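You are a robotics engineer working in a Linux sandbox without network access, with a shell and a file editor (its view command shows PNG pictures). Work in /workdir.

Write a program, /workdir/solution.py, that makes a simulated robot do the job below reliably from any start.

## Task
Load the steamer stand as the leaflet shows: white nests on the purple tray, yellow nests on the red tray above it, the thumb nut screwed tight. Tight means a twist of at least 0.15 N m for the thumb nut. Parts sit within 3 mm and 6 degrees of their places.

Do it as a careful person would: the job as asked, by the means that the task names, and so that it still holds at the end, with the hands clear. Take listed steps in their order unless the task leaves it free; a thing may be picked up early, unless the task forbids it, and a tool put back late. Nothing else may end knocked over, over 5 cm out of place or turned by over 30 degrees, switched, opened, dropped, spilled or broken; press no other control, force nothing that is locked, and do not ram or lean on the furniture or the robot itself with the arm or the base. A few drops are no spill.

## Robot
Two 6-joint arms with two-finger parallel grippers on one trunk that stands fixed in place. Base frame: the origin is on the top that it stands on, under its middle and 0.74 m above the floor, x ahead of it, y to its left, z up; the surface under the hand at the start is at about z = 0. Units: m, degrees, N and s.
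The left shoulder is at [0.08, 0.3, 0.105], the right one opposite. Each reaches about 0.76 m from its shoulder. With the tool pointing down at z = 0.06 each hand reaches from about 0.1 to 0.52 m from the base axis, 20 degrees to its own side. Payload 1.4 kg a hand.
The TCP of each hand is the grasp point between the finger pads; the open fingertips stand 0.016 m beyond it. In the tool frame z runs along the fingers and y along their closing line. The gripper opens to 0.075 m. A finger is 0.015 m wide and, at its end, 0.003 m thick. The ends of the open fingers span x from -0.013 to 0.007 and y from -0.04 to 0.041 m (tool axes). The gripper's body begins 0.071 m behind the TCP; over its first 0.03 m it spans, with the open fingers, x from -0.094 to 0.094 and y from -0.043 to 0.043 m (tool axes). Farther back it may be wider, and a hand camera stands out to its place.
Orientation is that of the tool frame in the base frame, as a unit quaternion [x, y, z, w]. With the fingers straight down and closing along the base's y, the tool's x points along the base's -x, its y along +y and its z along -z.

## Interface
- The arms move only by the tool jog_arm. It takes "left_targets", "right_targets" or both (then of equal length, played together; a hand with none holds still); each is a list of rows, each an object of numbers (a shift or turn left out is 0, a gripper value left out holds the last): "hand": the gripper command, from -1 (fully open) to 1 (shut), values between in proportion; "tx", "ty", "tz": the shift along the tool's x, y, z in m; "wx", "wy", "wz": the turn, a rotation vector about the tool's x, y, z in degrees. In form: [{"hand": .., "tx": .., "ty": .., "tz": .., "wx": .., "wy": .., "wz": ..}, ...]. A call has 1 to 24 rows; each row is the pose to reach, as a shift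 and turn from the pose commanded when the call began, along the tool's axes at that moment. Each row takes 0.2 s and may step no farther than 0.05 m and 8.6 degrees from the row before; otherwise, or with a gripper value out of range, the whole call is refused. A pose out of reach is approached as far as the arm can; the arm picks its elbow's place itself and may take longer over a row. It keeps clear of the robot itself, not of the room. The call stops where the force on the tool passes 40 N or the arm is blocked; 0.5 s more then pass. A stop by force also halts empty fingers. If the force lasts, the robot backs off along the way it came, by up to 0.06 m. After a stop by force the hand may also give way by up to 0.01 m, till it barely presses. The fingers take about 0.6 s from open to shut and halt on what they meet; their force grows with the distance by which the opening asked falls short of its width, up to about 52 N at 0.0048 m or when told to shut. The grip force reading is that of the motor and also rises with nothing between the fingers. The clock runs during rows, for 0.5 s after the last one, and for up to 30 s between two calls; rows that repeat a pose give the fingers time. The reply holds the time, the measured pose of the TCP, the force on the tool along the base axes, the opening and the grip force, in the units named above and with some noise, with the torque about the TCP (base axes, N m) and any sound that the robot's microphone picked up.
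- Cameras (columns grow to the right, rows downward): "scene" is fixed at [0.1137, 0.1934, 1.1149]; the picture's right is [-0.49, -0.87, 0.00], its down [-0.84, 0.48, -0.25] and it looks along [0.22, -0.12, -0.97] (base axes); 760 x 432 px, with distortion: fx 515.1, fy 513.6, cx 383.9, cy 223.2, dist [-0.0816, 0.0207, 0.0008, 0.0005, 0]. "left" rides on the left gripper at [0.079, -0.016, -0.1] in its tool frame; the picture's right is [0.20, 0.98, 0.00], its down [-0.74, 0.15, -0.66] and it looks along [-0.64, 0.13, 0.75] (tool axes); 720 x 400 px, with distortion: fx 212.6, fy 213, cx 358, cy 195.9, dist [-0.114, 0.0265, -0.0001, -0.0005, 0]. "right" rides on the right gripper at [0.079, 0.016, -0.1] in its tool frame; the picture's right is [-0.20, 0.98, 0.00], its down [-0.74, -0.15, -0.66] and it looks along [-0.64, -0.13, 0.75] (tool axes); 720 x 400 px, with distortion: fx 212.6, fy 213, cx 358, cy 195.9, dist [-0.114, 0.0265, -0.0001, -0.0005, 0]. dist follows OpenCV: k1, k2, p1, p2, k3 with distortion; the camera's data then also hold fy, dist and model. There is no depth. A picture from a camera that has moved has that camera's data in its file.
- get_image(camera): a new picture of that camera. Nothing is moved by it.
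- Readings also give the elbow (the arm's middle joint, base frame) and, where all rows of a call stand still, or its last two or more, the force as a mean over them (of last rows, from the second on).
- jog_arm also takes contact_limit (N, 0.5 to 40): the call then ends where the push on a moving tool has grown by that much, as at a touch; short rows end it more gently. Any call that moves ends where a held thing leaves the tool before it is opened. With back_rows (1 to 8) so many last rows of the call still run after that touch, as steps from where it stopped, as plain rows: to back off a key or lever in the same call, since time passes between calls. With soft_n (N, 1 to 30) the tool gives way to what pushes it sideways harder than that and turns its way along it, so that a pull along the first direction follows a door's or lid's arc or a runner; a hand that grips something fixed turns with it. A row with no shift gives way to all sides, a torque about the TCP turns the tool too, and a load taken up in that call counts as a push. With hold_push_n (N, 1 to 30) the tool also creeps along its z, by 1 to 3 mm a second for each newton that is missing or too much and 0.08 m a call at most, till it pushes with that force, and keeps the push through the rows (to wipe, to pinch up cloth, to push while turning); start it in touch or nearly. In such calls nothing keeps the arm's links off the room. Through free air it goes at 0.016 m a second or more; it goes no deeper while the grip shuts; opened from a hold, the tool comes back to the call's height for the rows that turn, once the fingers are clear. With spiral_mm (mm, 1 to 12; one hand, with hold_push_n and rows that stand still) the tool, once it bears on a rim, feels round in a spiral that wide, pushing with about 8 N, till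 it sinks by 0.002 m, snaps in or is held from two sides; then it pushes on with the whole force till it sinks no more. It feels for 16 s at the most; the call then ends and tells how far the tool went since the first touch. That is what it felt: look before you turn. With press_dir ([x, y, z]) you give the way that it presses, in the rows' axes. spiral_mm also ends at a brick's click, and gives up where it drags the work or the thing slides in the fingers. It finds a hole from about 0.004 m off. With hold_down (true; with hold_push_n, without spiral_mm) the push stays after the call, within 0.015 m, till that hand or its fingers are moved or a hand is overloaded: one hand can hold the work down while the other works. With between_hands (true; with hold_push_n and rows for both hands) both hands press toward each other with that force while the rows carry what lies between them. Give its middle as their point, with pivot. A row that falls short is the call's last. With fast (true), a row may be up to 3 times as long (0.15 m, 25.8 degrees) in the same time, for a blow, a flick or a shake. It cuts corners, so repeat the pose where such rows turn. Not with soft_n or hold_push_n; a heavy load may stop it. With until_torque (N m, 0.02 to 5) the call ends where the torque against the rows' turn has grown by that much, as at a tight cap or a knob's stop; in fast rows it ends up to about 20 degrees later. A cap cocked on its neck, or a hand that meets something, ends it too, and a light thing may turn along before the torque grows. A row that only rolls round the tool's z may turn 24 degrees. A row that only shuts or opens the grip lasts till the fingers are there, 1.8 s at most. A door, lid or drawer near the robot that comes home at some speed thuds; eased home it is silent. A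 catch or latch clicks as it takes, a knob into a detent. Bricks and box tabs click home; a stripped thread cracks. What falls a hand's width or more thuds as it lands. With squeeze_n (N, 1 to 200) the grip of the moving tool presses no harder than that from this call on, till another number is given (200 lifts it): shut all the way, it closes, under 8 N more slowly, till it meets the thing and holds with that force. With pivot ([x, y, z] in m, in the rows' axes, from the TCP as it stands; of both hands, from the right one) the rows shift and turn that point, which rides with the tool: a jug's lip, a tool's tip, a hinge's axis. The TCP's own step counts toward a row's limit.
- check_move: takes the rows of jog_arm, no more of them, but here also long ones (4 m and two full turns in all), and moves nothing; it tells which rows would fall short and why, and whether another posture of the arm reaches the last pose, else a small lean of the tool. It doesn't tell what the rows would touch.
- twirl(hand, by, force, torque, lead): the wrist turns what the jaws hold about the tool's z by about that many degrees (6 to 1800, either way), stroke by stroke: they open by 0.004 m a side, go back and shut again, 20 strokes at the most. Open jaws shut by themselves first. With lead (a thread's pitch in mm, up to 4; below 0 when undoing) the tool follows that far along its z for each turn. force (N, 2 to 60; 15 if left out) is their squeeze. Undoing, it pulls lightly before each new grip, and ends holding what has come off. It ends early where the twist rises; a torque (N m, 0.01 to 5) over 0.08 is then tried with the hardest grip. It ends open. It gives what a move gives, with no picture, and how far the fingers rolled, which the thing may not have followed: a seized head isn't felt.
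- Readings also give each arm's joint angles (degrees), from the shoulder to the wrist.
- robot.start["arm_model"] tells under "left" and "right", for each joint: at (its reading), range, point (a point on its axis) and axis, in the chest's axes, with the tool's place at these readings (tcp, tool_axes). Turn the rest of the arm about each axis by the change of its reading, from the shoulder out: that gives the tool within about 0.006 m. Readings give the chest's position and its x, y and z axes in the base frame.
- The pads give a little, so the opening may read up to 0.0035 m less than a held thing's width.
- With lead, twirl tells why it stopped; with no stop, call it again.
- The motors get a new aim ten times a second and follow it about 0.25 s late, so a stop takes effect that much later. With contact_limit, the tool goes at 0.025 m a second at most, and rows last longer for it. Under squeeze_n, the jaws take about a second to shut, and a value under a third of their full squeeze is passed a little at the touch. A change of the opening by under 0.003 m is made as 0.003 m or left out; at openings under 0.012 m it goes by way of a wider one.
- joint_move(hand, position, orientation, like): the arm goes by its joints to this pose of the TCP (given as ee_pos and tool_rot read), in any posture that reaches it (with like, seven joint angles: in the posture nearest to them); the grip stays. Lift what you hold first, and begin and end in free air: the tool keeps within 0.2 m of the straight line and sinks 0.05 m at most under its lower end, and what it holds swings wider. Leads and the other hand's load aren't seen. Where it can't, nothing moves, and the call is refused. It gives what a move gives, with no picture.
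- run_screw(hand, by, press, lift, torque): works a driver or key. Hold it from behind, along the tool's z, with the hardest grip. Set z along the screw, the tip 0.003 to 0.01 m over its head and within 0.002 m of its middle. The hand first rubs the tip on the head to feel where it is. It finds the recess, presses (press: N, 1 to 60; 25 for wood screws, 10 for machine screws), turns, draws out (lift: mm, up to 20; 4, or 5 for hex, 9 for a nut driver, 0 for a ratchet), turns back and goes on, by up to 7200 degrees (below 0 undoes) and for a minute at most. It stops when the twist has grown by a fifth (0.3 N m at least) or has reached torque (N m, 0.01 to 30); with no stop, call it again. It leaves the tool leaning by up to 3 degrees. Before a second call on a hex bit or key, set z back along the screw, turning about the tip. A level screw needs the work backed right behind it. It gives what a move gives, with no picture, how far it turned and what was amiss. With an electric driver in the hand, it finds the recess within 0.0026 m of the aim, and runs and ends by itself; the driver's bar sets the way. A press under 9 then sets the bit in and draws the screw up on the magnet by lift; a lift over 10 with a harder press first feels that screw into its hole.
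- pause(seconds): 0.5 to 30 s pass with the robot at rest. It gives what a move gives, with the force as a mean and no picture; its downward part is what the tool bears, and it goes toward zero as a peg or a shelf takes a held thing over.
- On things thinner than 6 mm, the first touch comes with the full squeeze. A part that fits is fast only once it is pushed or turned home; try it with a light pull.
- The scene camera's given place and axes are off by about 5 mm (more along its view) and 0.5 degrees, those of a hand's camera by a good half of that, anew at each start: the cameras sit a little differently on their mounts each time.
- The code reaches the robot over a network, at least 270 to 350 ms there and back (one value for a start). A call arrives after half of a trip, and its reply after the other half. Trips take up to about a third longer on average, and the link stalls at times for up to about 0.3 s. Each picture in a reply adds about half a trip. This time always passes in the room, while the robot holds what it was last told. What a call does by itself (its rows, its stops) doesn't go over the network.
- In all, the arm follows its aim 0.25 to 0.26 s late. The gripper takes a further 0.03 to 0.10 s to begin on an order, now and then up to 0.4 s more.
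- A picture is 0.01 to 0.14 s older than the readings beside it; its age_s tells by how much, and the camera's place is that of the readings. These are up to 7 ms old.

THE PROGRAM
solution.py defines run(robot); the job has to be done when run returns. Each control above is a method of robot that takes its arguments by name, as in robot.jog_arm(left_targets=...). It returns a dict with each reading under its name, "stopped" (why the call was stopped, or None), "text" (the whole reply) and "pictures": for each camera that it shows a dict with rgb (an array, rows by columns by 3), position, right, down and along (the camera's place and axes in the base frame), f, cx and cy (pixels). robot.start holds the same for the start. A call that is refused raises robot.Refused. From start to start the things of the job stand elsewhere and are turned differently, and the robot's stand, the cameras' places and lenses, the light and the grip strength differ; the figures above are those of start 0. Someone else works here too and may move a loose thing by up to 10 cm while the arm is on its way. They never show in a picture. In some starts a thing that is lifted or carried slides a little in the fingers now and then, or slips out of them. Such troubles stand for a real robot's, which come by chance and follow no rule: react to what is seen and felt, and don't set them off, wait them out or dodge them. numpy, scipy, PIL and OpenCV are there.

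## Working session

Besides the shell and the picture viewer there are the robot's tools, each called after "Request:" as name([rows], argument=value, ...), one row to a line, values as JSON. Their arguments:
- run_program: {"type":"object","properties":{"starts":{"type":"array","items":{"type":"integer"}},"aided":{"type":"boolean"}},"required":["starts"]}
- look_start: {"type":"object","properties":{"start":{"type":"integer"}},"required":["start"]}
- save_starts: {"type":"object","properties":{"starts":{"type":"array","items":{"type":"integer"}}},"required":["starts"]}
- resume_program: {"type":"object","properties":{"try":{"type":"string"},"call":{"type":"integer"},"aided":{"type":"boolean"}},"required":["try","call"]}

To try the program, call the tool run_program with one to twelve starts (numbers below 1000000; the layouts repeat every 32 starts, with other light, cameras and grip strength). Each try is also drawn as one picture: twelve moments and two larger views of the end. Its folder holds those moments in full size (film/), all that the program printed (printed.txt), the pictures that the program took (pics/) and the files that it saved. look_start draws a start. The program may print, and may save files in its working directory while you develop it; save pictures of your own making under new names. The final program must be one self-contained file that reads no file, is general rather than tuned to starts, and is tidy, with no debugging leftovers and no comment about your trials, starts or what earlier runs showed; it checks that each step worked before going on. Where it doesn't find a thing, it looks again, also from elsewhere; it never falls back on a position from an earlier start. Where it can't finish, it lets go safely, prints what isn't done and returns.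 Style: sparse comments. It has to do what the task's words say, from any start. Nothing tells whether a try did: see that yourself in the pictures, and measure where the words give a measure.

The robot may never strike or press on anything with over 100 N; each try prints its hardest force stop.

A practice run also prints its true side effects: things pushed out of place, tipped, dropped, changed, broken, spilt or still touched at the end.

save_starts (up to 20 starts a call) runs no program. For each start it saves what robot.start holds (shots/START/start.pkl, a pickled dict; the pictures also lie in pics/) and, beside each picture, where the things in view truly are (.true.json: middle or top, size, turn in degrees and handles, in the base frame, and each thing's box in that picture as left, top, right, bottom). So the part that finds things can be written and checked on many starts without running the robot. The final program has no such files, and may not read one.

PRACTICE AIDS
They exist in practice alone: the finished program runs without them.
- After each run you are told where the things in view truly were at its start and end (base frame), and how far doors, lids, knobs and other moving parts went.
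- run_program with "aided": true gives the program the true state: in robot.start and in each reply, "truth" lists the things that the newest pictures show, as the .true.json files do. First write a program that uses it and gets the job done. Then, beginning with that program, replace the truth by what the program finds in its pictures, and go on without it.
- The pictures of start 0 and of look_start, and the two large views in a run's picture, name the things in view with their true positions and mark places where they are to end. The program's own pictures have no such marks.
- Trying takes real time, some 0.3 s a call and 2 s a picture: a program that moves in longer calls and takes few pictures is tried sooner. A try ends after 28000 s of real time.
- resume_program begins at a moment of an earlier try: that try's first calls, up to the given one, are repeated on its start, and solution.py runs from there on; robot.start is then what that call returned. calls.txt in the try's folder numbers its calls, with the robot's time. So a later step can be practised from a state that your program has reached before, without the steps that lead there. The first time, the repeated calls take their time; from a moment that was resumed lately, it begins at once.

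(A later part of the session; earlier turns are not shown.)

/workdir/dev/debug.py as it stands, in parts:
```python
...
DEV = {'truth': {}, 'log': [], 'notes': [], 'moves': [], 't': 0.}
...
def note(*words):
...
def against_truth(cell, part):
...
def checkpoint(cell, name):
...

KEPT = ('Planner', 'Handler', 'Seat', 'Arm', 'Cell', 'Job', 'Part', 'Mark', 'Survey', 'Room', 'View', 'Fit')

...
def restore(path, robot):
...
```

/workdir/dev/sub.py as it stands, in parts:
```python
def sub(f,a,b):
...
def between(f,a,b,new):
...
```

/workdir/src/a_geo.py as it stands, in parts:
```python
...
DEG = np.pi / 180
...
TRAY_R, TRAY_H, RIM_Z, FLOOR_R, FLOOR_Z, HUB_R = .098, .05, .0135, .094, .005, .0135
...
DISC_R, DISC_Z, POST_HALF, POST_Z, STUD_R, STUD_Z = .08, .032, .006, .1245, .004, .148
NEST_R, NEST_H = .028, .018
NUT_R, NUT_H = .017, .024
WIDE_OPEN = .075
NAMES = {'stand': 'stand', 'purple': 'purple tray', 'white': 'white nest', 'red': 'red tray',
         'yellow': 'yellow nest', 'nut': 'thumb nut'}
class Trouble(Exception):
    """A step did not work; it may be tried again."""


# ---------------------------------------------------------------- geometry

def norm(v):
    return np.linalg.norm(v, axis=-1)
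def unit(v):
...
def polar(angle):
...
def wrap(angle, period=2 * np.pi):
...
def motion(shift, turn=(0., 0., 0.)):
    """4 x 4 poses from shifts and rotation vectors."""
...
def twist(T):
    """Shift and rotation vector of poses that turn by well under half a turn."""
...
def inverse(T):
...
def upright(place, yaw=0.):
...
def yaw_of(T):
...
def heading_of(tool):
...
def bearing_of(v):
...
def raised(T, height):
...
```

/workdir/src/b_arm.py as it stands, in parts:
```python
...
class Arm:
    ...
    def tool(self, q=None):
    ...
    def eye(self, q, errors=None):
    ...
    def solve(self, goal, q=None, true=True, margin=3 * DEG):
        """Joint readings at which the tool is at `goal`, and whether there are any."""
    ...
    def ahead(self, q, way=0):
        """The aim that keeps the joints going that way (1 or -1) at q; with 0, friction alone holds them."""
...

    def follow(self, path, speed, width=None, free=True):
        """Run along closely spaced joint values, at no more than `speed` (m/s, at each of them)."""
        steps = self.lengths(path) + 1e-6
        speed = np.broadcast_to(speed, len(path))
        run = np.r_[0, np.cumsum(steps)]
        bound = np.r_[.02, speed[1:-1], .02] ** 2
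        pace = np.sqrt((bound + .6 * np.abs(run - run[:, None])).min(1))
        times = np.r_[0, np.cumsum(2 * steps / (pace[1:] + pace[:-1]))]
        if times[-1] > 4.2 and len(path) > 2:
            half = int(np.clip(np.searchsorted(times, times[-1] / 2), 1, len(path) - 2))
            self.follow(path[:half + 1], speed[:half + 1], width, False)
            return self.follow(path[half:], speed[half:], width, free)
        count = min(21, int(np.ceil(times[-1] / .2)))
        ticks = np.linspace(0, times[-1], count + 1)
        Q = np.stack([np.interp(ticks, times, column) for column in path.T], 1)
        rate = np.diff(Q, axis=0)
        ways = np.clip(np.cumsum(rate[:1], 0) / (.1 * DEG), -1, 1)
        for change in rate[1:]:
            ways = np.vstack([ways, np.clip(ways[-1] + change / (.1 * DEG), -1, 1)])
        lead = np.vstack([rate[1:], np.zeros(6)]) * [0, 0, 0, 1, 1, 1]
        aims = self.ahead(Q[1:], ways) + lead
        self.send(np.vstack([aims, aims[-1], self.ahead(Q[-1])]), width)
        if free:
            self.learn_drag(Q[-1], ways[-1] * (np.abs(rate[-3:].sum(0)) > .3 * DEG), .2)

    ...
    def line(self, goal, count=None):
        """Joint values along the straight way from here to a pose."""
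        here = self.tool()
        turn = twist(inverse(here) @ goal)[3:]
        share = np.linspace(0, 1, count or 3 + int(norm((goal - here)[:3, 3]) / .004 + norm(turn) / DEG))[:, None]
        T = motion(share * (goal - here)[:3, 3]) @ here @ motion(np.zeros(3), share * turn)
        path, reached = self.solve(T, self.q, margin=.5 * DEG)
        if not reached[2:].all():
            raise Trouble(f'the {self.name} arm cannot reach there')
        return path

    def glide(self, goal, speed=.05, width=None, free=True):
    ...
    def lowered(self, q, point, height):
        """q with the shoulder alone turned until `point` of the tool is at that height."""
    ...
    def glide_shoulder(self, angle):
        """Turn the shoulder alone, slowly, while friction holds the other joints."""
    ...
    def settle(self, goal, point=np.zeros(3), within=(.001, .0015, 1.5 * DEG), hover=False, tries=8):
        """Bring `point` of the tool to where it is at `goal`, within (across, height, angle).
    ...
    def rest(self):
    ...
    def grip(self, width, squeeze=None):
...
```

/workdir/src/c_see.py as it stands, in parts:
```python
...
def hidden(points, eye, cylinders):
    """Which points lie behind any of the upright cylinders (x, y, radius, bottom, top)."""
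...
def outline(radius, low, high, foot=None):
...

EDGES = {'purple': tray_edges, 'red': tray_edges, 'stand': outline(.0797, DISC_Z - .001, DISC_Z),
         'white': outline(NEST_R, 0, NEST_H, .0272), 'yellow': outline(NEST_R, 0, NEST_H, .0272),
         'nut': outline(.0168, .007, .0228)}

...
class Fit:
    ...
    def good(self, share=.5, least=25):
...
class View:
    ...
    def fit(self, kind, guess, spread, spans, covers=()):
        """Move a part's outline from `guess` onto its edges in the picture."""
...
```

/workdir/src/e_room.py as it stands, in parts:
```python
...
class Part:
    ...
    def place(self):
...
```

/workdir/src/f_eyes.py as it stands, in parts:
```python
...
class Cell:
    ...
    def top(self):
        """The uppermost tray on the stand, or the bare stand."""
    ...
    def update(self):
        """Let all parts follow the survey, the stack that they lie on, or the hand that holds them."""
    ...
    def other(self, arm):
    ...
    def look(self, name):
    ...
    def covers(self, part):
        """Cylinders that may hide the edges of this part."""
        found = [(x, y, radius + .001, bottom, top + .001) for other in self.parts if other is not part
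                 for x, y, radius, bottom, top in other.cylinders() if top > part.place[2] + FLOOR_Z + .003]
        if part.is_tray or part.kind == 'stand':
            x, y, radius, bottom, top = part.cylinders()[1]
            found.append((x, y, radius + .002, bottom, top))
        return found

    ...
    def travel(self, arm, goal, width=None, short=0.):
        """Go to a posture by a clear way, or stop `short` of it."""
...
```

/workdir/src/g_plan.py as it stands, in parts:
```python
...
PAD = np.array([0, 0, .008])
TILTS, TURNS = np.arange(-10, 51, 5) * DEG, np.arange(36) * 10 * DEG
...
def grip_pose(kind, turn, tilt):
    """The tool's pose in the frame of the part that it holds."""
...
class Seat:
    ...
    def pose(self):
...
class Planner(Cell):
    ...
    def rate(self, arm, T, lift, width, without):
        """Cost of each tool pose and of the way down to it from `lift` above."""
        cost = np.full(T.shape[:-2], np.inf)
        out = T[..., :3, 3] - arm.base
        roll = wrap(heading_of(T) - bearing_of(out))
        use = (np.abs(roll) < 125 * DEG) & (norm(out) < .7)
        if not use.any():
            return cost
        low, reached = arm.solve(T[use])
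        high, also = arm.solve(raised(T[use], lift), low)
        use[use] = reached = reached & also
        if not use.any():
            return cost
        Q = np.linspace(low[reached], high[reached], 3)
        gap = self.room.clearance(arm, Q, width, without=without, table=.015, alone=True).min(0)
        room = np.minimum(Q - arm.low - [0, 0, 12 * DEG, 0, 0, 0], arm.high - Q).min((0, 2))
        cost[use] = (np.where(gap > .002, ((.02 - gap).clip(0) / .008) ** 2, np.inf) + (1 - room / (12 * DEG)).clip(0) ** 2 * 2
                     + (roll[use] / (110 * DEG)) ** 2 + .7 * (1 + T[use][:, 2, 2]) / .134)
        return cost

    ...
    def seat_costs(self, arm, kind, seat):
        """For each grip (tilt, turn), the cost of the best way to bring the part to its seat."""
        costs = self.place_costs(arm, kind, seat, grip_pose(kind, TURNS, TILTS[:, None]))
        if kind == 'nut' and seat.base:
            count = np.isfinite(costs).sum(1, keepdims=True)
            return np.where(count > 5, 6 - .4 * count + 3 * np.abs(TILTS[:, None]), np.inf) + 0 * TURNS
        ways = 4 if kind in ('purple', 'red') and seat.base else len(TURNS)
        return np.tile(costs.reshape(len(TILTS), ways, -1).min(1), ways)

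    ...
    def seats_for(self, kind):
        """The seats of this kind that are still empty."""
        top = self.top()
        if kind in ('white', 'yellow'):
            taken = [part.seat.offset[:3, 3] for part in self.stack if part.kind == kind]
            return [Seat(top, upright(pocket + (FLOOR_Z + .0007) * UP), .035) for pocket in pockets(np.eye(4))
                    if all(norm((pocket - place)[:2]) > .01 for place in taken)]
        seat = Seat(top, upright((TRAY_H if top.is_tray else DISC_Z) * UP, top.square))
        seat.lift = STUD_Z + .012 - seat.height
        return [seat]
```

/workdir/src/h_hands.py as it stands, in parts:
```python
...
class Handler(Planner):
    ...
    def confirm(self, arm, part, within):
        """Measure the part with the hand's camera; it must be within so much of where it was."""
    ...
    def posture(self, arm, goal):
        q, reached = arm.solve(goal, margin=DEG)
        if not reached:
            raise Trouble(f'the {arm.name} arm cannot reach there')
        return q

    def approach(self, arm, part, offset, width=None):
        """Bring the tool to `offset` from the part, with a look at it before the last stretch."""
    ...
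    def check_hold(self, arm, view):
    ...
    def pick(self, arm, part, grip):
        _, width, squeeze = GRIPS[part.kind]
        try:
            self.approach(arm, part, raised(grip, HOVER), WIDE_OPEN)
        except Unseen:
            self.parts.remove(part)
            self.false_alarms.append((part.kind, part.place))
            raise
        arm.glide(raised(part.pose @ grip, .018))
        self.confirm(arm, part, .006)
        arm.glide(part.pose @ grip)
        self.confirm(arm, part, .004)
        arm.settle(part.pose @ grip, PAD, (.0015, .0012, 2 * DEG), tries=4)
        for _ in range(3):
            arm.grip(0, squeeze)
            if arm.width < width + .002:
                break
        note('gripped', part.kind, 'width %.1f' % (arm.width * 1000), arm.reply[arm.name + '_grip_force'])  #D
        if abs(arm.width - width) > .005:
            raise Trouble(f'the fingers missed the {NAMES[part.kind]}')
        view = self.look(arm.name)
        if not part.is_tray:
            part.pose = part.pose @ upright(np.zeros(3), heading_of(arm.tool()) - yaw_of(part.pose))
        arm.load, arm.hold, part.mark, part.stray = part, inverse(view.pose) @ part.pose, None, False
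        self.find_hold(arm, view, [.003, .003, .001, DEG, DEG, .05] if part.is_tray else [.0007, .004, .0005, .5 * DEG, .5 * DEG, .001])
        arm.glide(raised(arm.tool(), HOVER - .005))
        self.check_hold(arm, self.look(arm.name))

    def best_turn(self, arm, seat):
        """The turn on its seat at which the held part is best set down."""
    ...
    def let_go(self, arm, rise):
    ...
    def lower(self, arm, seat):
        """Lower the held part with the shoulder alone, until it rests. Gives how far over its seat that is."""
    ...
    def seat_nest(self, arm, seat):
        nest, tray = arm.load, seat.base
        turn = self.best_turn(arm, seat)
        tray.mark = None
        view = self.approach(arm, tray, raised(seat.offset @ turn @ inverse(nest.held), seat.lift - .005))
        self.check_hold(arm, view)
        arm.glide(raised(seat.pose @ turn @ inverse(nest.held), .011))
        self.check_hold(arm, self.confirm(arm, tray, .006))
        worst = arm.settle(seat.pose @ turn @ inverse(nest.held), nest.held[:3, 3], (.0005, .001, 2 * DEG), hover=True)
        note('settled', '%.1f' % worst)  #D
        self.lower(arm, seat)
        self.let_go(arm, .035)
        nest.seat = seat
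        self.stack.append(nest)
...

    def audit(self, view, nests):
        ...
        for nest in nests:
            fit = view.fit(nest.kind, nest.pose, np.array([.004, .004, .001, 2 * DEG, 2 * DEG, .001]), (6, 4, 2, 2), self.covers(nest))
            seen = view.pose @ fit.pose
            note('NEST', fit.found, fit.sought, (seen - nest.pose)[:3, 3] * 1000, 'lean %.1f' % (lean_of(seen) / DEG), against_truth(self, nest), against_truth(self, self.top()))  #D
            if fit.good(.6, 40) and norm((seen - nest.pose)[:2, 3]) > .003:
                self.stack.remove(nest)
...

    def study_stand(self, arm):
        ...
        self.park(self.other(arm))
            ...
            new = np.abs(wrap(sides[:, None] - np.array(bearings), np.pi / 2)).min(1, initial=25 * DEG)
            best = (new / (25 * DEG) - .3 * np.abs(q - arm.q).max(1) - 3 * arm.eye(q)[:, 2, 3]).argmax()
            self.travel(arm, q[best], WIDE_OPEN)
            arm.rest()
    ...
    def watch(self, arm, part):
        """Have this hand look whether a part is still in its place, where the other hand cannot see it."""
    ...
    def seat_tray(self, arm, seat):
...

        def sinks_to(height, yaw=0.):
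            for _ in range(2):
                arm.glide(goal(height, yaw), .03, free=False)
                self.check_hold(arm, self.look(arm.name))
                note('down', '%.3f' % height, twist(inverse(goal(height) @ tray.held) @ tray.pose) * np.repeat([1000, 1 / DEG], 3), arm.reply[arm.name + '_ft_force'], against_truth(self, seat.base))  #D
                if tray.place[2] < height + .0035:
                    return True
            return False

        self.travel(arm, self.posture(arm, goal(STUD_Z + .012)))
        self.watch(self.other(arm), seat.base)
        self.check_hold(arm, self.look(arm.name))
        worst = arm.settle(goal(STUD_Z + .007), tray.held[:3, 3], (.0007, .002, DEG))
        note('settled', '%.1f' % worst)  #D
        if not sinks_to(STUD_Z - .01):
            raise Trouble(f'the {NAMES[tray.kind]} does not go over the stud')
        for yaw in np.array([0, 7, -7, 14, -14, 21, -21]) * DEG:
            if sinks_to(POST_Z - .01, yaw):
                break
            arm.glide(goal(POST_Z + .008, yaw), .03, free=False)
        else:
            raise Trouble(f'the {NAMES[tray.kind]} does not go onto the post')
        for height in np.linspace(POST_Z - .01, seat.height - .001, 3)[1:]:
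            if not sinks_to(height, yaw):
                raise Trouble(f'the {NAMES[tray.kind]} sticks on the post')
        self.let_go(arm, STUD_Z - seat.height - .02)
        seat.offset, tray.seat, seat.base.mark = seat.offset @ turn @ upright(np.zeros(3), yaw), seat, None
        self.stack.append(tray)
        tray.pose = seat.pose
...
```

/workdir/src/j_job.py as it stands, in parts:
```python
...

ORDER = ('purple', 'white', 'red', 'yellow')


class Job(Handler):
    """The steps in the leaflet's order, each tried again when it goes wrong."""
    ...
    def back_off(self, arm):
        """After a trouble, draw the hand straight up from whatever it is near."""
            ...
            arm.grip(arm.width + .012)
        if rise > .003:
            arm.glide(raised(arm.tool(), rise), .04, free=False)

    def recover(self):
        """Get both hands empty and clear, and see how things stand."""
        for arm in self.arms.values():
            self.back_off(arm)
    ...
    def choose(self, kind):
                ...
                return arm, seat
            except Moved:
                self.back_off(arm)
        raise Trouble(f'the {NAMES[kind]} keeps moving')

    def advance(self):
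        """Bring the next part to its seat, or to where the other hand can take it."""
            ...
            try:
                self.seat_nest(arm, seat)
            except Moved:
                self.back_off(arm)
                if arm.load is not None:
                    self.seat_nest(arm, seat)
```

```bash
cd /workdir && cat > /tmp/e3.py <<'EOF'
exec(open('/workdir/dev/sub.py').read())
sub('g_plan.py', """        room = np.minimum(Q - arm.low - [0, 0, 12 * DEG, 0, 0, 0], arm.high - Q).min((0, 2))
        cost[use] = (np.where(gap > .002, ((.02 - gap).clip(0) / .008) ** 2, np.inf) + (1 - room / (12 * DEG)).clip(0) ** 2 * 2
                     + (roll[use] / (110 * DEG)) ** 2 + .7 * (1 + T[use][:, 2, 2]) / .134)
""", """        tight = np.where(gap > .002, ((.02 - gap).clip(0) / .008) ** 2, np.inf)
        cramped = (1 - np.minimum(Q - arm.low, arm.high - Q).min((0, 2)) / (12 * DEG)).clip(0) ** 2
        stretched = ((50 * DEG - Q[..., 2].min(0)).clip(0) / (12 * DEG)) ** 2
        cost[use] = tight + 2 * cramped + stretched + (roll[use] / (110 * DEG)) ** 2 + 5 * (1 + T[use][:, 2, 2])
""")
sub('f_eyes.py', "found = [(x, y, radius + .001, bottom, top + .001) for", "found = [(x, y, radius + .002, bottom, top + .001) for")
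sub('h_hands.py', """            best = (new / (25 * DEG) - .3 * np.abs(q - arm.q).max(1) - 3 * arm.eye(q)[:, 2, 3]).argmax()
""", """            steep = unit(arm.eye(q)[:, :3, 3] - stand.place)[:, 2]
            best = (new / (25 * DEG) - .3 * np.abs(q - arm.q).max(1) + (8 if stand.is_tray else -1) * steep).argmax()
""")
sub('h_hands.py', "np.array([.004, .004, .001, 2 * DEG, 2 * DEG, .001]), (6, 4, 2, 2)", "np.array([.004, .004, .0003, .5 * DEG, .5 * DEG, .001]), (6, 4, 2, 2)")
sub('h_hands.py', "if fit.good(.6, 40) and norm((seen - nest.pose)[:2, 3]) > .003:", "if fit.good(.7, 55) and norm((seen - nest.pose)[:2, 3]) > .003:")
between('h_hands.py', "        arm.glide(raised(seat.pose @ turn @ inverse(nest.held), .011))", "        self.let_go(arm, .035)", '''        for _ in range(3):
            arm.glide(raised(seat.pose @ turn @ inverse(nest.held), .011))
            self.check_hold(arm, self.confirm(arm, tray, .006))
            worst = arm.settle(seat.pose @ turn @ inverse(nest.held), nest.held[:3, 3], (.0005, .001, 2 * DEG), hover=True)
            note('settled', '%.1f' % worst)  #D
            if self.lower(arm, seat) < .002 and norm((nest.place - seat.pose[:3, 3])[:2]) < .0018:
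                break
''')
between('h_hands.py', "        def sinks_to(height", "        self.let_go(arm, STUD_Z - seat", '''        def sinks_to(height, yaw=0.):
            arm.glide(goal(height, yaw), .03, free=False)
            self.check_hold(arm, self.look(arm.name))
            note('down', '%.3f' % height, '%.0f' % (yaw / DEG), twist(inverse(goal(height) @ tray.held) @ tray.pose) * np.repeat([1000, 1 / DEG], 3), arm.reply[arm.name + '_ft_force'], against_truth(self, seat.base))  #D
            return tray.place[2] < height + .004

        def turned():
            return wrap(yaw_of(tray.pose) - yaw_of(seat.pose @ turn))

        self.travel(arm, self.posture(arm, goal(STUD_Z + .012)))
        self.watch(self.other(arm), seat.base)
        self.check_hold(arm, self.look(arm.name))
        worst = arm.settle(goal(STUD_Z + .007), tray.held[:3, 3], (.0007, .002, DEG))
        note('settled', '%.1f' % worst)  #D
        if not any(sinks_to(STUD_Z - .01, yaw * DEG) for yaw in (0, 4, -4)):
            raise Trouble(f'the {NAMES[tray.kind]} does not go over the stud')
        if not any(sinks_to(POST_Z - .012, yaw * DEG) or tray.place[2] < POST_Z - .004
                   for yaw in (0, 4, -4, 9, -9, 15, -15, 22, -22)):
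            raise Trouble(f'the {NAMES[tray.kind]} does not go onto the post')
        entry, stops = turned(), []
        for way in (7 * DEG, -7 * DEG):
            sinks_to(POST_Z - .018, entry + way)
            stops.append(turned())
        yaw = np.mean(stops)
        for height in np.linspace(POST_Z - .018, seat.height, 3)[1:]:
            if not any(sinks_to(height - .001, yaw + wiggle * DEG) for wiggle in (0, 3, -3, 0)):
                raise Trouble(f'the {NAMES[tray.kind]} sticks on the post')
''')
sub('j_job.py', """        if rise > .003:
            arm.glide(raised(arm.tool(), rise), .04, free=False)
""", """        if rise > .003:
            try:
                arm.glide(raised(arm.tool(), rise), .04, free=False)
            except OutOfReach:
                arm.glide_shoulder(arm.lowered(arm.q, np.zeros(3), place[2] + rise)[1])
""")
sub('a_geo.py', '''tried again."""
''', '''tried again."""


class OutOfReach(Trouble):
    """An arm cannot get to a pose."""
''')
sub('b_arm.py', "raise Trouble(f'the {self.name} arm cannot reach there')", "raise OutOfReach(f'the {self.name} arm cannot reach there')")
sub('h_hands.py', "raise Trouble(f'the {arm.name} arm cannot reach there')", "raise OutOfReach(f'the {arm.name} arm cannot reach there')")
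sub('j_job.py', """            except Moved:
                self.back_off(arm)
        raise Trouble(f'the {NAMES[kind]} keeps moving')""", """            except (Moved, OutOfReach):
                if arm.load is not None:
                    raise
                self.back_off(arm)
        raise Trouble(f'the {NAMES[kind]} keeps moving')""")
sub('g_plan.py', """        seat.lift = STUD_Z + .012 - seat.height
""", """        seat.lift = STUD_Z + .012 - seat.height
""")
EOF
python /tmp/e3.py; cat > dev/x3.py <<'EOF'
def nut_truth(c):
    L = DEV['truth']['now']
    return [(t['name'][:5], t['centre'], t['yaw'], t.get('tilt'), {k: v for k, v in t.items() if k not in ('name', 'centre', 'yaw', 'tilt', 'box', 'size')}) for t in L if t['name'].startswith(('thumb', 'red l', 'steamer stand'))]


def run(robot):
    c = restore('/workdir/runs/013_start27/state_yellow.pkl', robot)
    for arm in c.arms.values():
        arm.adrift = True
    arm, seat = c.choose('nut')
    nut, tray = arm.load, seat.base
    checkpoint(c, 'nut_held')
    H = np.arange(-180, 180, 5) * DEG
    T = raised(seat.pose, .01) @ upright(np.zeros(3), H) @ inverse(nut.held)
    cost = c.rate(arm, T, .02, .045, [tray])
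    note(arm.name, (wrap(heading_of(T)) / DEG)[np.isfinite(cost)], cost[np.isfinite(cost)])
    ok = cost < 4
    rel = wrap(heading_of(T) - bearing_of(seat.pose[:3, 3] - arm.base))
    first, last = np.where(ok, rel, -9).argmax(), np.where(ok, rel, 9).argmin()
    note('range', rel[first] / DEG, rel[last] / DEG)
    turn = upright(np.zeros(3), H[first])

    def goal(height, yaw=0.):
        return raised(seat.pose @ turn @ upright(np.zeros(3), yaw) @ inverse(nut.held), height - seat.height)

    def tell(what):
        view = c.look(arm.name)
        c.update()
        note(what, 'nut', (nut.place - seat.pose[:3, 3]) * 1000, 'head %.0f' % (heading_of(arm.tool()) / DEG), arm.reply[arm.name + '_ft_force'], arm.reply[arm.name + '_moment'], nut_truth(c))
        return view

    tray.mark = None
    view = c.approach(arm, tray, inverse(tray.pose) @ goal(STUD_Z + .015))
    c.check_hold(arm, view)
    arm.settle(goal(STUD_Z + .005), nut.held[:3, 3], (.0005, .002, DEG))
    c.check_hold(arm, c.confirm(arm, tray, .005))
    tell('hover')
    checkpoint(c, 'nut_hover')
    for z in (STUD_Z - .003, STUD_Z - .008, STUD_Z - .014):
        arm.glide(goal(z), .02, free=False)
        tell('down %.3f' % z)
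    z = nut.place[2] - .004
    for a in np.linspace(0, rel[last] - rel[first], 5)[1:]:
        arm.glide(goal(z, a), .1, free=False)
        tell('turn %.0f' % (a / DEG))
    arm.grip(.046)
    tell('open')
EOF
python dev/build.py dev/x3.py
```

```text
(no output)
```

Request:
resume_program(try="013_start27", call=363, aided=true)

```text
start 27: the program ran to its end; ended at 764 s after 44 calls; force stops 0; side effects: none; picture: runs/014_start27/film.png
truly, at the start (base frame, m): steamer stand middle [0.268, 0.004, 0.074], turned -100.0 degrees; purple lined steaming tray middle [0.25, 0.238, 0.025], turned -71.0 degrees; white noodle nest middle [0.41, 0.001, 0.009], turned 83.0 degrees; white noodle nest middle [0.442, 0.096, 0.009], turned 136.0 degrees; white noodle nest middle [0.431, 0.208, 0.009], turned 162.0 degrees; white noodle nest middle [0.563, 0.257, 0.009], turned 157.0 degrees; red lined steaming tray middle [0.258, -0.37, 0.025], turned 158.0 degrees; yellow noodle nest middle [0.357, -0.172, 0.009], turned 79.0 degrees; yellow noodle nest middle [0.45, -0.184, 0.009], turned 136.0 degrees; yellow noodle nest middle [0.492, -0.292, 0.009], turned 16.0 degrees; yellow noodle nest middle [0.614, -0.381, 0.009], turned -8.0 degrees; thumb nut middle [0.234, -0.139, 0.012], turned -82.0 degrees; plunger cap middle [0.325, 0.41, 0.011], turned 90.0 degrees; plunger peg middle [0.325, 0.485, 0.053], turned 90.0 degrees; stiff dough ball middle [0.215, 0.445, 0.023], turned 90.0 degrees; pale plunger bar middle [0.435, 0.54, 0.008], turned -91.0 degrees
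truly, at the end (base frame, m): steamer stand middle [0.268, 0.004, 0.074], turned -100.0 degrees; purple lined steaming tray middle [0.269, 0.004, 0.057], turned -99.0 degrees; white noodle nest middle [0.327, -0.005, 0.047], turned 80.0 degrees; white noodle nest middle [0.26, -0.054, 0.047], turned 144.0 degrees; white noodle nest middle [0.21, 0.012, 0.047], turned -58.0 degrees; white noodle nest middle [0.278, 0.061, 0.047], turned 143.0 degrees; red lined steaming tray middle [0.269, 0.004, 0.107], turned -99.0 degrees; yellow noodle nest middle [0.327, -0.005, 0.097], turned 80.0 degrees; yellow noodle nest middle [0.212, 0.015, 0.097], turned 167.0 degrees; yellow noodle nest middle [0.259, -0.052, 0.097], turned 32.0 degrees; yellow noodle nest middle [0.278, 0.063, 0.097], turned 72.0 degrees; thumb nut middle [0.268, 0.004, 0.151], turned -162.0 degrees; stiff dough ball middle [0.215, 0.565, 0.023], turned 90.0 degrees; stiff dough ball middle [0.215, 0.505, 0.023], turned 90.0 degrees; stiff dough ball middle [0.215, 0.445, 0.023], turned 90.0 degrees; steamer leaflet middle [0.613, -0.019, 0.133], turned -89.0 degrees
```

```bash
cd /workdir && grep -v "match\|travel" runs/014_start27/notes.txt | cut -c1-330; ls runs/014_start27; tail -3 runs/014_start27/calls.txt | cut -c1-200
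```

```text
   0.0 #0 plan nut [[2.7]] [[8.7]] 0 0
   0.0 #0 chosen right tilt 30 cost 2.7 [ 0.24 -0.14  0.  ] -> [0.27 0.   0.13]
 697.2 #3 measured right nut off 2.7 sightings 1 TRUE [0.234, -0.139, 0.012] err [ 0.98 -0.13  0.01] yaw -82/0 tilt 0
 700.1 #5 measured right nut off 0.8 sightings 2 TRUE [0.234, -0.139, 0.012] err [ 1.03 -0.11 -0.24] yaw -82/-0 tilt 0
 702.6 #7 measured right nut off 1.0 sightings 3 TRUE [0.234, -0.139, 0.012] err [ 1.22 -0.11 -0.4 ] yaw -82/0 tilt 0
 705.1 #9 measured right nut off 1.6 sightings 4 TRUE [0.234, -0.139, 0.012] err [ 1.31 -0.17 -0.37] yaw -82/0 tilt 0
 711.7 #11 gripped nut width 33.1 11.6
 711.7 #12 hold nut [36] 69 [0.54 1.04 0.07] [ 0.11  0.08 -0.  ]
 711.7 #12    held TRUE [0.233, -0.139, 0.012] err [ 1.54  0.7  -0.3 ] yaw -82/70 tilt 0 lean 0.1 pad [-0.19 -0.13 16.15]
 714.4 #14 hold nut [46, 45, 20] 73 [-0.42  0.71 -0.09] [-2.7  -1.22 -0.01]
 714.4 #14    held TRUE [0.234, -0.137, 0.049] err [ 1.    0.56 -1.16] yaw -82/70 tilt 0 lean 0.3 pad [-0.19 -0.13 16.15]
 714.4 #14 CHECKPOINT nut_held after call 14
 714.4 #14 right [ -9.55  -4.55   0.45   5.45  10.45  15.45  20.45  25.45  30.45  35.45  40.45  45.45  50.45  55.45  60.45  65.45  70.45  75.45  80.45  85.45  90.45  95.45 100.45 105.45 110.45 115.45 120.45] [2.06 1.37 1.01 0.92 0.88 0.85 0.81 0.79 0.76 0.74 0.73 0.71 0.71 0.7  0.7  0.71 0.72 0.73 0.75 0.77 0.8  0.83 0.86 0.9  1
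 714.4 #14 range 65.09378746648326 -64.90563584388396
 719.2 #16 measured right red off 0.3 sightings 1 TRUE [0.269, 0.004, 0.107] err [1.56 0.23 0.1 ] yaw -99/170 tilt 0
 722.9 #18 measured right red off 0.6 sightings 2 TRUE [0.269, 0.004, 0.107] err [1.34 0.42 0.18] yaw -99/170 tilt 0
 722.9 #18 hold nut [33, 29, 20] 47 [-0.02  0.13  0.32] [-0.41 -0.17 -0.  ]
 722.9 #18    held TRUE [0.267, 0.006, 0.176] err [ 1.64  0.17 -0.95] yaw -32/120 tilt 0 lean 0.2 pad [-0.16 -0.14 16.14]
 736.6 #27 measured right red off 0.6 sightings 3 TRUE [0.269, 0.004, 0.107] err [1.51 0.3  0.14] yaw -99/170 tilt 0
 736.6 #27 hold nut [32, 19, 9] 45 [0.02 0.05 0.34] [-0.05 -0.13  0.  ]
 736.6 #27    held TRUE [0.267, 0.007, 0.168] err [ 2.05 -0.53 -1.19] yaw -31/121 tilt 2 lean 1.7 pad [-0.19 -0.09 16.13]
 736.6 #28 hover nut [-1.74  2.   22.78] head 121 [-1.2, -0.1, -2.0] [-0.02, -0.02, 0.04] [('steam', [0.268, 0.004, 0.074], -100.0, 0, {'foot_top_z': [0.0, 0.148]}), ('red l', [0.269, 0.004, 0.107], -99.0, 0, {'foot_top_z': [0.082, 0.132]}), ('thumb', [0.267, 0.007, 0.168], -31.0, 2, {'foot_top_z': [0.155, 0.18]})]
 736.6 #28 CHECKPOINT nut_hover after call 28
 740.4 #30 down 0.145 nut [-0.82  0.62 14.33] head 120 [-0.9, -0.8, -1.2] [-0.04, -0.02, -0.02] [('steam', [0.268, 0.004, 0.074], -100.0, 0, {'foot_top_z': [0.0, 0.148]}), ('red l', [0.269, 0.004, 0.107], -99.0, 0, {'foot_top_z': [0.082, 0.132]}), ('thumb', [0.267, 0.005, 0.159], -32.0, 0, {'foot_top_z': [0.147, 0.171]})]
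 742.5 #32 down 0.140 nut [-0.67  1.03 14.01] head 120 [0.6, 0.6, 2.5] [0.01, -0.03, 0.02] [('steam', [0.268, 0.004, 0.074], -100.0, 0, {'foot_top_z': [0.0, 0.148]}), ('red l', [0.269, 0.004, 0.107], -99.0, 0, {'foot_top_z': [0.082, 0.132]}), ('thumb', [0.268, 0.005, 0.159], -32.0, 1, {'foot_top_z': [0.147, 0.171]})]
 744.9 #34 down 0.134 nut [-1.38  0.58  6.41] head 120 [0.3, -1.3, 0.5] [0.04, 0.02, 0.07] [('steam', [0.268, 0.004, 0.074], -100.0, 0, {'foot_top_z': [0.0, 0.148]}), ('red l', [0.269, 0.004, 0.107], -99.0, 0, {'foot_top_z': [0.082, 0.132]}), ('thumb', [0.268, 0.004, 0.151], -32.0, 0, {'foot_top_z': [0.139, 0.163]})]
 749.1 #36 turn -32 nut [-1.35  0.63  6.22] head 88 [0.2, 0.2, 1.3] [0.03, -0.01, 0.01] [('steam', [0.268, 0.004, 0.074], -100.0, 0, {'foot_top_z': [0.0, 0.148]}), ('red l', [0.269, 0.004, 0.107], -99.0, 0, {'foot_top_z': [0.082, 0.132]}), ('thumb', [0.268, 0.004, 0.151], -64.0, 0, {'foot_top_z': [0.139, 0.163]})]
 753.2 #38 turn -65 nut [-1.1   0.32  6.11] head 56 [-0.8, -0.5, 0.4] [0.03, -0.05, 0.08] [('steam', [0.268, 0.004, 0.074], -100.0, 0, {'foot_top_z': [0.0, 0.148]}), ('red l', [0.269, 0.004, 0.107], -99.0, 0, {'foot_top_z': [0.082, 0.132]}), ('thumb', [0.268, 0.004, 0.151], -96.0, 0, {'foot_top_z': [0.139, 0.163]})]
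 757.4 #40 turn -97 nut [-1.18 -0.02  6.03] head 23 [0.1, 0.5, 0.2] [-0.01, 0.04, 0.0] [('steam', [0.268, 0.004, 0.074], -100.0, 0, {'foot_top_z': [0.0, 0.148]}), ('red l', [0.269, 0.004, 0.107], -99.0, 0, {'foot_top_z': [0.082, 0.132]}), ('thumb', [0.268, 0.004, 0.151], -129.0, 0, {'foot_top_z': [0.139, 0.163]})]
 761.5 #42 turn -130 nut [-0.53  0.17  6.16] head -10 [-0.3, -2.2, -2.0] [0.1, -0.04, 0.03] [('steam', [0.268, 0.004, 0.074], -100.0, 0, {'foot_top_z': [0.0, 0.148]}), ('red l', [0.269, 0.004, 0.107], -99.0, 0, {'foot_top_z': [0.082, 0.132]}), ('thumb', [0.268, 0.004, 0.151], -162.0, 0, {'foot_top_z': [0.139, 0.163]})]
 763.3 #44 open nut [-0.26  0.05  6.17] head -10 [-0.6, -1.0, -0.6] [0.02, -0.03, -0.01] [('steam', [0.268, 0.004, 0.074], -100.0, 0, {'foot_top_z': [0.0, 0.148]}), ('red l', [0.269, 0.004, 0.107], -99.0, 0, {'foot_top_z': [0.082, 0.132]}), ('thumb', [0.268, 0.004, 0.151], -162.0, 0, {'foot_top_z': [0.139, 0.163]})]
calls.txt
film
film.png
log.pkl
moves.pkl
notes.txt
pics
printed.txt
solution.py
state_nut_held.pkl
state_nut_hover.pkl
405 761.9 s get_image
406 763.3 s jog_arm
407 763.6 s get_image
```

```bash
cd /workdir && cat > dev/w3.py <<'EOF'
import pickle,sys,numpy as np
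np.set_printoptions(suppress=True,precision=2,linewidth=200)
DEG=np.pi/180
r=sys.argv[1]; a,b=map(int,sys.argv[2:4])
for n,name,q0,aims,q1,load,drag,who in pickle.load(open(f'/workdir/runs/{r}/moves.pkl','rb')):
    if a<=n<=b: print(n,who,len(aims),'q',q1/DEG,'aim-q0',(aims[-min(2,len(aims))]-q0)/DEG,'moved',(q1-q0)/DEG,'drag',drag.ravel()/DEG if who=='follow' else '')
EOF
python dev/w3.py 014_start27 17 30; python dev/pics.py 014_start27:3,12,18,28,32,44
```

```text
17 follow 11 q [ 47.03  18.28  68.98  85.29  60.79 -72.11] aim-q0 [  2.67  23.21 -27.82  15.96  -7.87 -27.  ] moved [  3.02  22.38 -26.52  15.21  -7.03 -26.54] drag [-0.1  -0.01 -0.16  0.22 -0.14 -0.15 -0.02  0.    0.13  0.08  0.2  -0.12]
19 nudge 4 q [ 47.3   19.82  68.86  85.75  61.61 -72.29] aim-q0 [-0.03  2.2  -0.24  1.19  1.38 -1.34] moved [-0.21  1.57  0.07  0.53  0.67 -0.78] drag 
20 nudge 4 q [ 47.31  19.8   68.83  85.75  61.44 -72.45] aim-q0 [-0.03 -1.45 -0.24 -0.04 -1.5  -0.94] moved [ 0.02 -0.03 -0.03 -0.   -0.17 -0.17] drag 
21 nudge 4 q [ 47.21  19.77  68.86  85.72  61.19 -72.54] aim-q0 [-0.03 -1.5  -0.24 -0.04 -1.43 -0.08] moved [-0.1  -0.03  0.04 -0.02 -0.25 -0.08] drag 
22 nudge 4 q [ 47.11  19.69  68.82  85.82  60.92 -72.55] aim-q0 [-0.03 -1.59 -0.24 -0.04 -1.39 -0.08] moved [-0.1  -0.08 -0.05  0.09 -0.27 -0.02] drag 
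23 nudge 4 q [ 47.07  19.65  68.85  85.75  60.65 -72.51] aim-q0 [-0.03 -0.34 -0.24 -0.04 -1.28 -0.08] moved [-0.05 -0.04  0.03 -0.06 -0.27  0.04] drag 
24 nudge 4 q [ 47.05  19.7   68.77  85.83  60.65 -72.7 ] aim-q0 [-0.03 -0.34 -0.24 -0.04 -0.18 -0.74] moved [-0.02  0.06 -0.08  0.08  0.   -0.19] drag 
25 nudge 4 q [ 47.03  19.56  68.98  85.61  60.62 -72.51] aim-q0 [-0.03 -0.34 -0.24 -0.04 -0.18  0.6 ] moved [-0.02 -0.14  0.21 -0.23 -0.03  0.19] drag 
26 nudge 4 q [ 47.05  19.55  68.97  85.62  60.63 -72.5 ] aim-q0 [-0.03 -0.34 -0.24 -0.04 -0.18  0.56] moved [ 0.01 -0.01 -0.01  0.01  0.    0.01] drag 
29 follow 9 q [ 47.12  16.78  74.8   80.55  61.21 -71.84] aim-q0 [-0.68 -4.22  6.87 -5.99  1.05  0.7 ] moved [-0.28 -2.96  6.23 -5.26  0.56  0.34] drag [-0.1  -0.17 -0.16  0.21 -0.15 -0.15 -0.05  0.26  0.16  0.08  0.2  -0.05]
```

View /workdir/dev/m1.png

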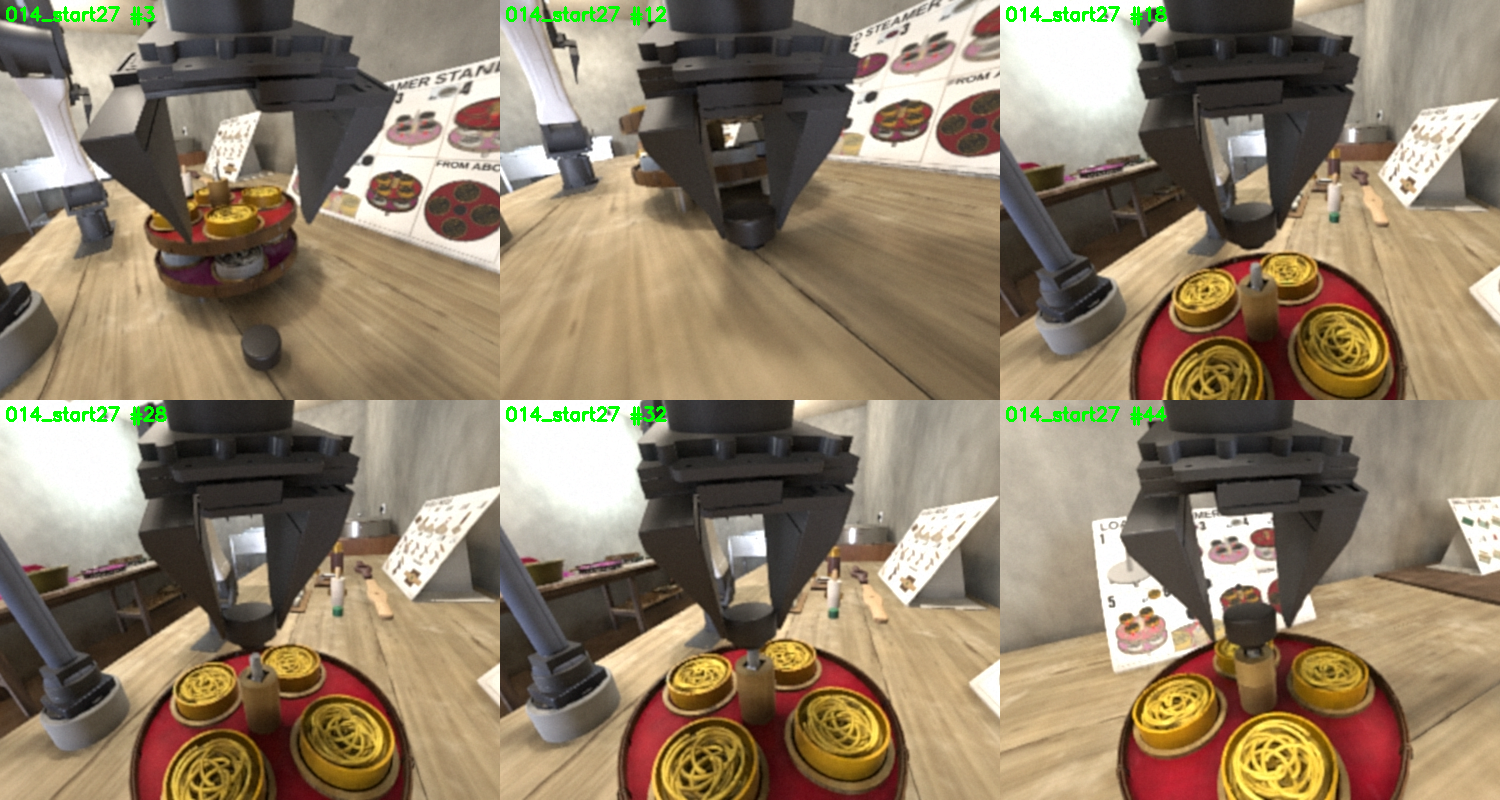

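```bash
cd /workdir
cat > /tmp/e4.py <<'EOF'
exec(open('/workdir/dev/sub.py').read())
sub('a_geo.py', "NUT_R, NUT_H = .017, .024", "NUT_R, NUT_H, THREAD_Z = .017, .024, .139")
sub('c_see.py', '''EDGES = {''', '''def nut_edges(eye):
    cap, stem = outline(.0168, .007, .0228)(eye), outline(.009, 0, .007)(eye)
    free = np.r_[~hidden(cap[0] + .03 * unit(cap[0] - eye), eye, [(0, 0, .009, 0, .007)]),
                 ~hidden(stem[0], eye, [(0, 0, .0175, .006, .0228)]) & (np.arange(90) % 2 == 0)]
    return [np.vstack(pair)[free] for pair in zip(cap, stem)]


EDGES = {''')
sub('c_see.py', "'nut': outline(.0168, .007, .0228)}", "'nut': nut_edges}")
between('g_plan.py', "        if kind == 'nut' and seat.base:", "        ways = 4", "")
sub('b_arm.py', "def follow(self, path, speed, width=None, free=True):", "def follow(self, path, speed, width=None, free=True, **options):")
sub('b_arm.py', """            self.follow(path[:half + 1], speed[:half + 1], width, False)
            return self.follow(path[half:], speed[half:], width, free)""", """            self.follow(path[:half + 1], speed[:half + 1], width, False, **options)
            return self.follow(path[half:], speed[half:], width, free, **options)""")
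sub('b_arm.py', "self.ahead(Q[-1])]), width)", "self.ahead(Q[-1])]), width, **options)")
sub('j_job.py', "class Job(Handler):", "class Job(Screwer):")
sub('j_job.py', "ORDER = ('purple', 'white', 'red', 'yellow')", "ORDER = ('purple', 'white', 'red', 'yellow', 'nut')")
sub('j_job.py', """            try:
                self.seat_nest(arm, seat)
            except Moved:
                self.back_off(arm)
                if arm.load is not None:
                    self.seat_nest(arm, seat)
""", """            put = self.seat_nut if arm.load.kind == 'nut' else self.seat_nest
            try:
                put(arm, seat)
            except Moved:
                self.back_off(arm)
                if arm.load is not None:
                    put(arm, seat)
""")
EOF
python /tmp/e4.py; cat > src/i_nut.py <<'EOF'


# ---------------------------------------------------------------- the thumb nut

class Screwer(Handler):
    """The arms cannot point straight down at the stud, so a tilted hand swings round it, stroke by stroke."""

    def seat_nut(self, arm, seat):
        nut, tray = arm.load, seat.base
        turn = self.best_turn(arm, seat)

        def goal(height, aside=np.zeros(3)):
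            return motion(aside) @ raised(seat.pose @ turn @ inverse(nut.held), height - seat.height)

        tray.mark = None
        self.check_hold(arm, self.approach(arm, tray, inverse(tray.pose) @ goal(STUD_Z + .018)))
        arm.glide(goal(STUD_Z + .006))
        self.check_hold(arm, self.confirm(arm, tray, .005))
        arm.settle(goal(STUD_Z + .005), nut.held[:3, 3], (.0006, .002, DEG), tries=4)
        for step in range(9):
            arm.glide(goal(THREAD_Z - .003, .0006 * step * polar(2.4 * step)), .02, free=False)
            self.check_hold(arm, self.confirm(arm, tray, .005))
            note('nut down', (nut.place - seat.pose[:3, 3]) * 1000, arm.reply[arm.name + '_ft_force'])  #D
            if nut.place[2] < THREAD_Z + .003:
                break
        else:
            raise Trouble('the thumb nut does not go over the stud')
        arm.rest()
        self.let_go(arm, .002)
        seat.offset, nut.seat = raised(seat.offset, THREAD_Z - seat.height), seat
        self.stack.append(nut)
        self.nut_gap(self.confirm(arm, tray, .005))

    def nut_gap(self, view):
        """How far the nut stands above the red tray's hub."""
        nut = self.stack[-1]
        fit = view.fit('nut', nut.pose, np.array([.0007, .0007, .003, DEG, DEG, .001]), (4, 3, 2, 2))
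        if fit.good(.5, 20):
            nut.seat.offset[2, 3] = (inverse(nut.seat.base.pose) @ view.pose @ fit.pose)[2, 3]
            self.update()
        note('gap', fit.found, fit.sought, '%.2f' % ((nut.seat.offset[2, 3] - TRAY_H) * 1000), against_truth(self, nut), against_truth(self, self.top()))  #D
        return nut.seat.offset[2, 3] - TRAY_H

    def best_swing(self):
        """The arm, tilt and first heading that give the longest clockwise stroke, and its angle."""
        nut, best = self.stack[-1], (0,)
        for arm in self.arms.values():
            headings = bearing_of(nut.place - arm.base) + np.arange(80, -81, -5) * DEG
            tilts = TILTS[TILTS > -DEG]
            T = upright(nut.place) @ grip_pose('nut', headings, tilts[:, None])
            fine = self.rate(arm, T, .004, .06, [nut, self.top()]) < 1.6 + 5 * (1 - np.cos(tilts[:, None]))
            for tilt, row in zip(tilts, fine):
                ends = np.flatnonzero(np.diff(np.r_[0, row, 0])).reshape(-1, 2)
                for first, last in ends:
                    angle = headings[first] - headings[last - 1]
                    if angle - 2 * tilt + np.pi > best[0]:
                        best = angle - 2 * tilt + np.pi, arm, tilt, headings[first], angle
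        note('swing', best[1].name, np.array(best[2:]) / DEG)  #D
        if len(best) == 1 or best[4] < 30 * DEG:
            raise Trouble('no hand can turn the thumb nut')
        return best[1:]

    def swing(self, arm, start, angle, speed, **options):
        """Turn the tool from the pose `start` round the stud."""
        axis = self.stack[-1].place
        turns = upright(axis, np.linspace(0, angle, 3 + int(abs(angle) / (2 * DEG)))) @ motion(-axis)
        path, reached = arm.solve(turns @ start, margin=DEG)
        if not reached.all():
            raise OutOfReach(f'the {arm.name} arm cannot swing round the stud')
        arm.follow(path, speed, **options)

    def tighten(self):
        nut, tray = self.stack[-1], self.top()
        arm, tilt, heading, angle = self.best_swing()
        width = 2 * NUT_R + .02

        def grasp(turn=0.):
            return upright(nut.place) @ grip_pose('nut', heading + turn, tilt)

        if norm(arm.tool()[:3, 3] - nut.place) < .03:
            arm.glide(raised(arm.tool(), .02), width=width)
        self.approach(arm, tray, inverse(tray.pose) @ raised(grasp(), .02), width)
        arm.glide(grasp())
        for stroke in range(30):
            gap = self.nut_gap(self.confirm(arm, tray, .006))
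            worst = arm.settle(grasp(), PAD, (.0015, .002, 2 * DEG), tries=2)
            arm.grip(0, 15)
            note('stroke', stroke, 'settled %.1f' % worst, 'width %.1f' % (arm.width * 1000), arm.reply[arm.name + '_moment'])  #D
            before = heading_of(arm.tool())
            try:
                self.swing(arm, raised(arm.tool(), -.002), -angle, .2, free=False, until_torque=.25)
            except Trouble as trouble:
                note('STOP', trouble, arm.reply['text'][:600])  #D
                note('turned %.0f' % (wrap(heading_of(arm.tool()) - before) / DEG), arm.reply[arm.name + '_moment'], arm.reply[arm.name + '_ft_force'])  #D
                self.nut_gap(self.confirm(arm, tray, .006))
                return
            note('turned %.0f' % (wrap(heading_of(arm.tool()) - before) / DEG), arm.reply[arm.name + '_moment'], arm.reply[arm.name + '_ft_force'])  #D
            arm.grip(width)
            self.nut_gap(self.confirm(arm, tray, .006))
            self.swing(arm, grasp(-angle), angle, .22)
EOF
sed -i "s/KEPT = ('Planner',/KEPT = ('Screwer', 'Planner',/" dev/debug.py
cat > dev/x3.py <<'EOF'
def run(robot):
    c = restore('/workdir/runs/013_start27/state_yellow.pkl', robot)
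    for arm in c.arms.values():
        arm.adrift = True
    c.advance()
    checkpoint(c, 'nut')
    c.tighten()
EOF
python dev/build.py dev/x3.py
```

```text
(no output)
```

Request:
resume_program(try="013_start27", call=363, aided=true)

```text
start 27: the program ran to its end; ended at 752 s after 40 calls; force stops 0; side effects: ns knob is still touched; picture: runs/015_start27/film.png
truly, at the start (base frame, m): steamer stand middle [0.268, 0.004, 0.074], turned -100.0 degrees; purple lined steaming tray middle [0.25, 0.238, 0.025], turned -71.0 degrees; white noodle nest middle [0.41, 0.001, 0.009], turned 83.0 degrees; white noodle nest middle [0.442, 0.096, 0.009], turned 136.0 degrees; white noodle nest middle [0.431, 0.208, 0.009], turned 162.0 degrees; white noodle nest middle [0.563, 0.257, 0.009], turned 157.0 degrees; red lined steaming tray middle [0.258, -0.37, 0.025], turned 158.0 degrees; yellow noodle nest middle [0.357, -0.172, 0.009], turned 79.0 degrees; yellow noodle nest middle [0.45, -0.184, 0.009], turned 136.0 degrees; yellow noodle nest middle [0.492, -0.292, 0.009], turned 16.0 degrees; yellow noodle nest middle [0.614, -0.381, 0.009], turned -8.0 degrees; thumb nut middle [0.234, -0.139, 0.012], turned -82.0 degrees; plunger cap middle [0.325, 0.41, 0.011], turned 90.0 degrees; plunger peg middle [0.325, 0.485, 0.053], turned 90.0 degrees; stiff dough ball middle [0.215, 0.445, 0.023], turned 90.0 degrees; pale plunger bar middle [0.435, 0.54, 0.008], turned -91.0 degrees
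truly, at the end (base frame, m): steamer stand middle [0.268, 0.004, 0.074], turned -100.0 degrees; purple lined steaming tray middle [0.269, 0.004, 0.057], turned -99.0 degrees; red lined steaming tray middle [0.269, 0.004, 0.107], turned -99.0 degrees; yellow noodle nest middle [0.327, -0.005, 0.097], turned 80.0 degrees; yellow noodle nest middle [0.212, 0.015, 0.097], turned 167.0 degrees; yellow noodle nest middle [0.259, -0.052, 0.097], turned 32.0 degrees; yellow noodle nest middle [0.278, 0.063, 0.097], turned 72.0 degrees; thumb nut middle [0.27, 0.009, 0.16], turned -106.0 degrees; stiff dough ball middle [0.215, 0.565, 0.023], turned 90.0 degrees; stiff dough ball middle [0.215, 0.505, 0.023], turned 90.0 degrees; stiff dough ball middle [0.215, 0.445, 0.023], turned 90.0 degrees; steamer leaflet middle [0.613, -0.019, 0.133], turned -89.0 degrees; plunger peg middle [0.325, 0.485, 0.053], turned 90.0 degrees; knurled collar middle [0.325, 0.575, 0.007], turned 90.0 degrees; plunger cap middle [0.325, 0.41, 0.011], turned 90.0 degrees
put(arm, seat)
    ~~~^^^^^^^^^^^
  File "solution.py", line 1615, in seat_nut
    raise Trouble('the thumb nut does not go over the stud')
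<run_path>.Trouble: the thumb nut does not go over the stud
```

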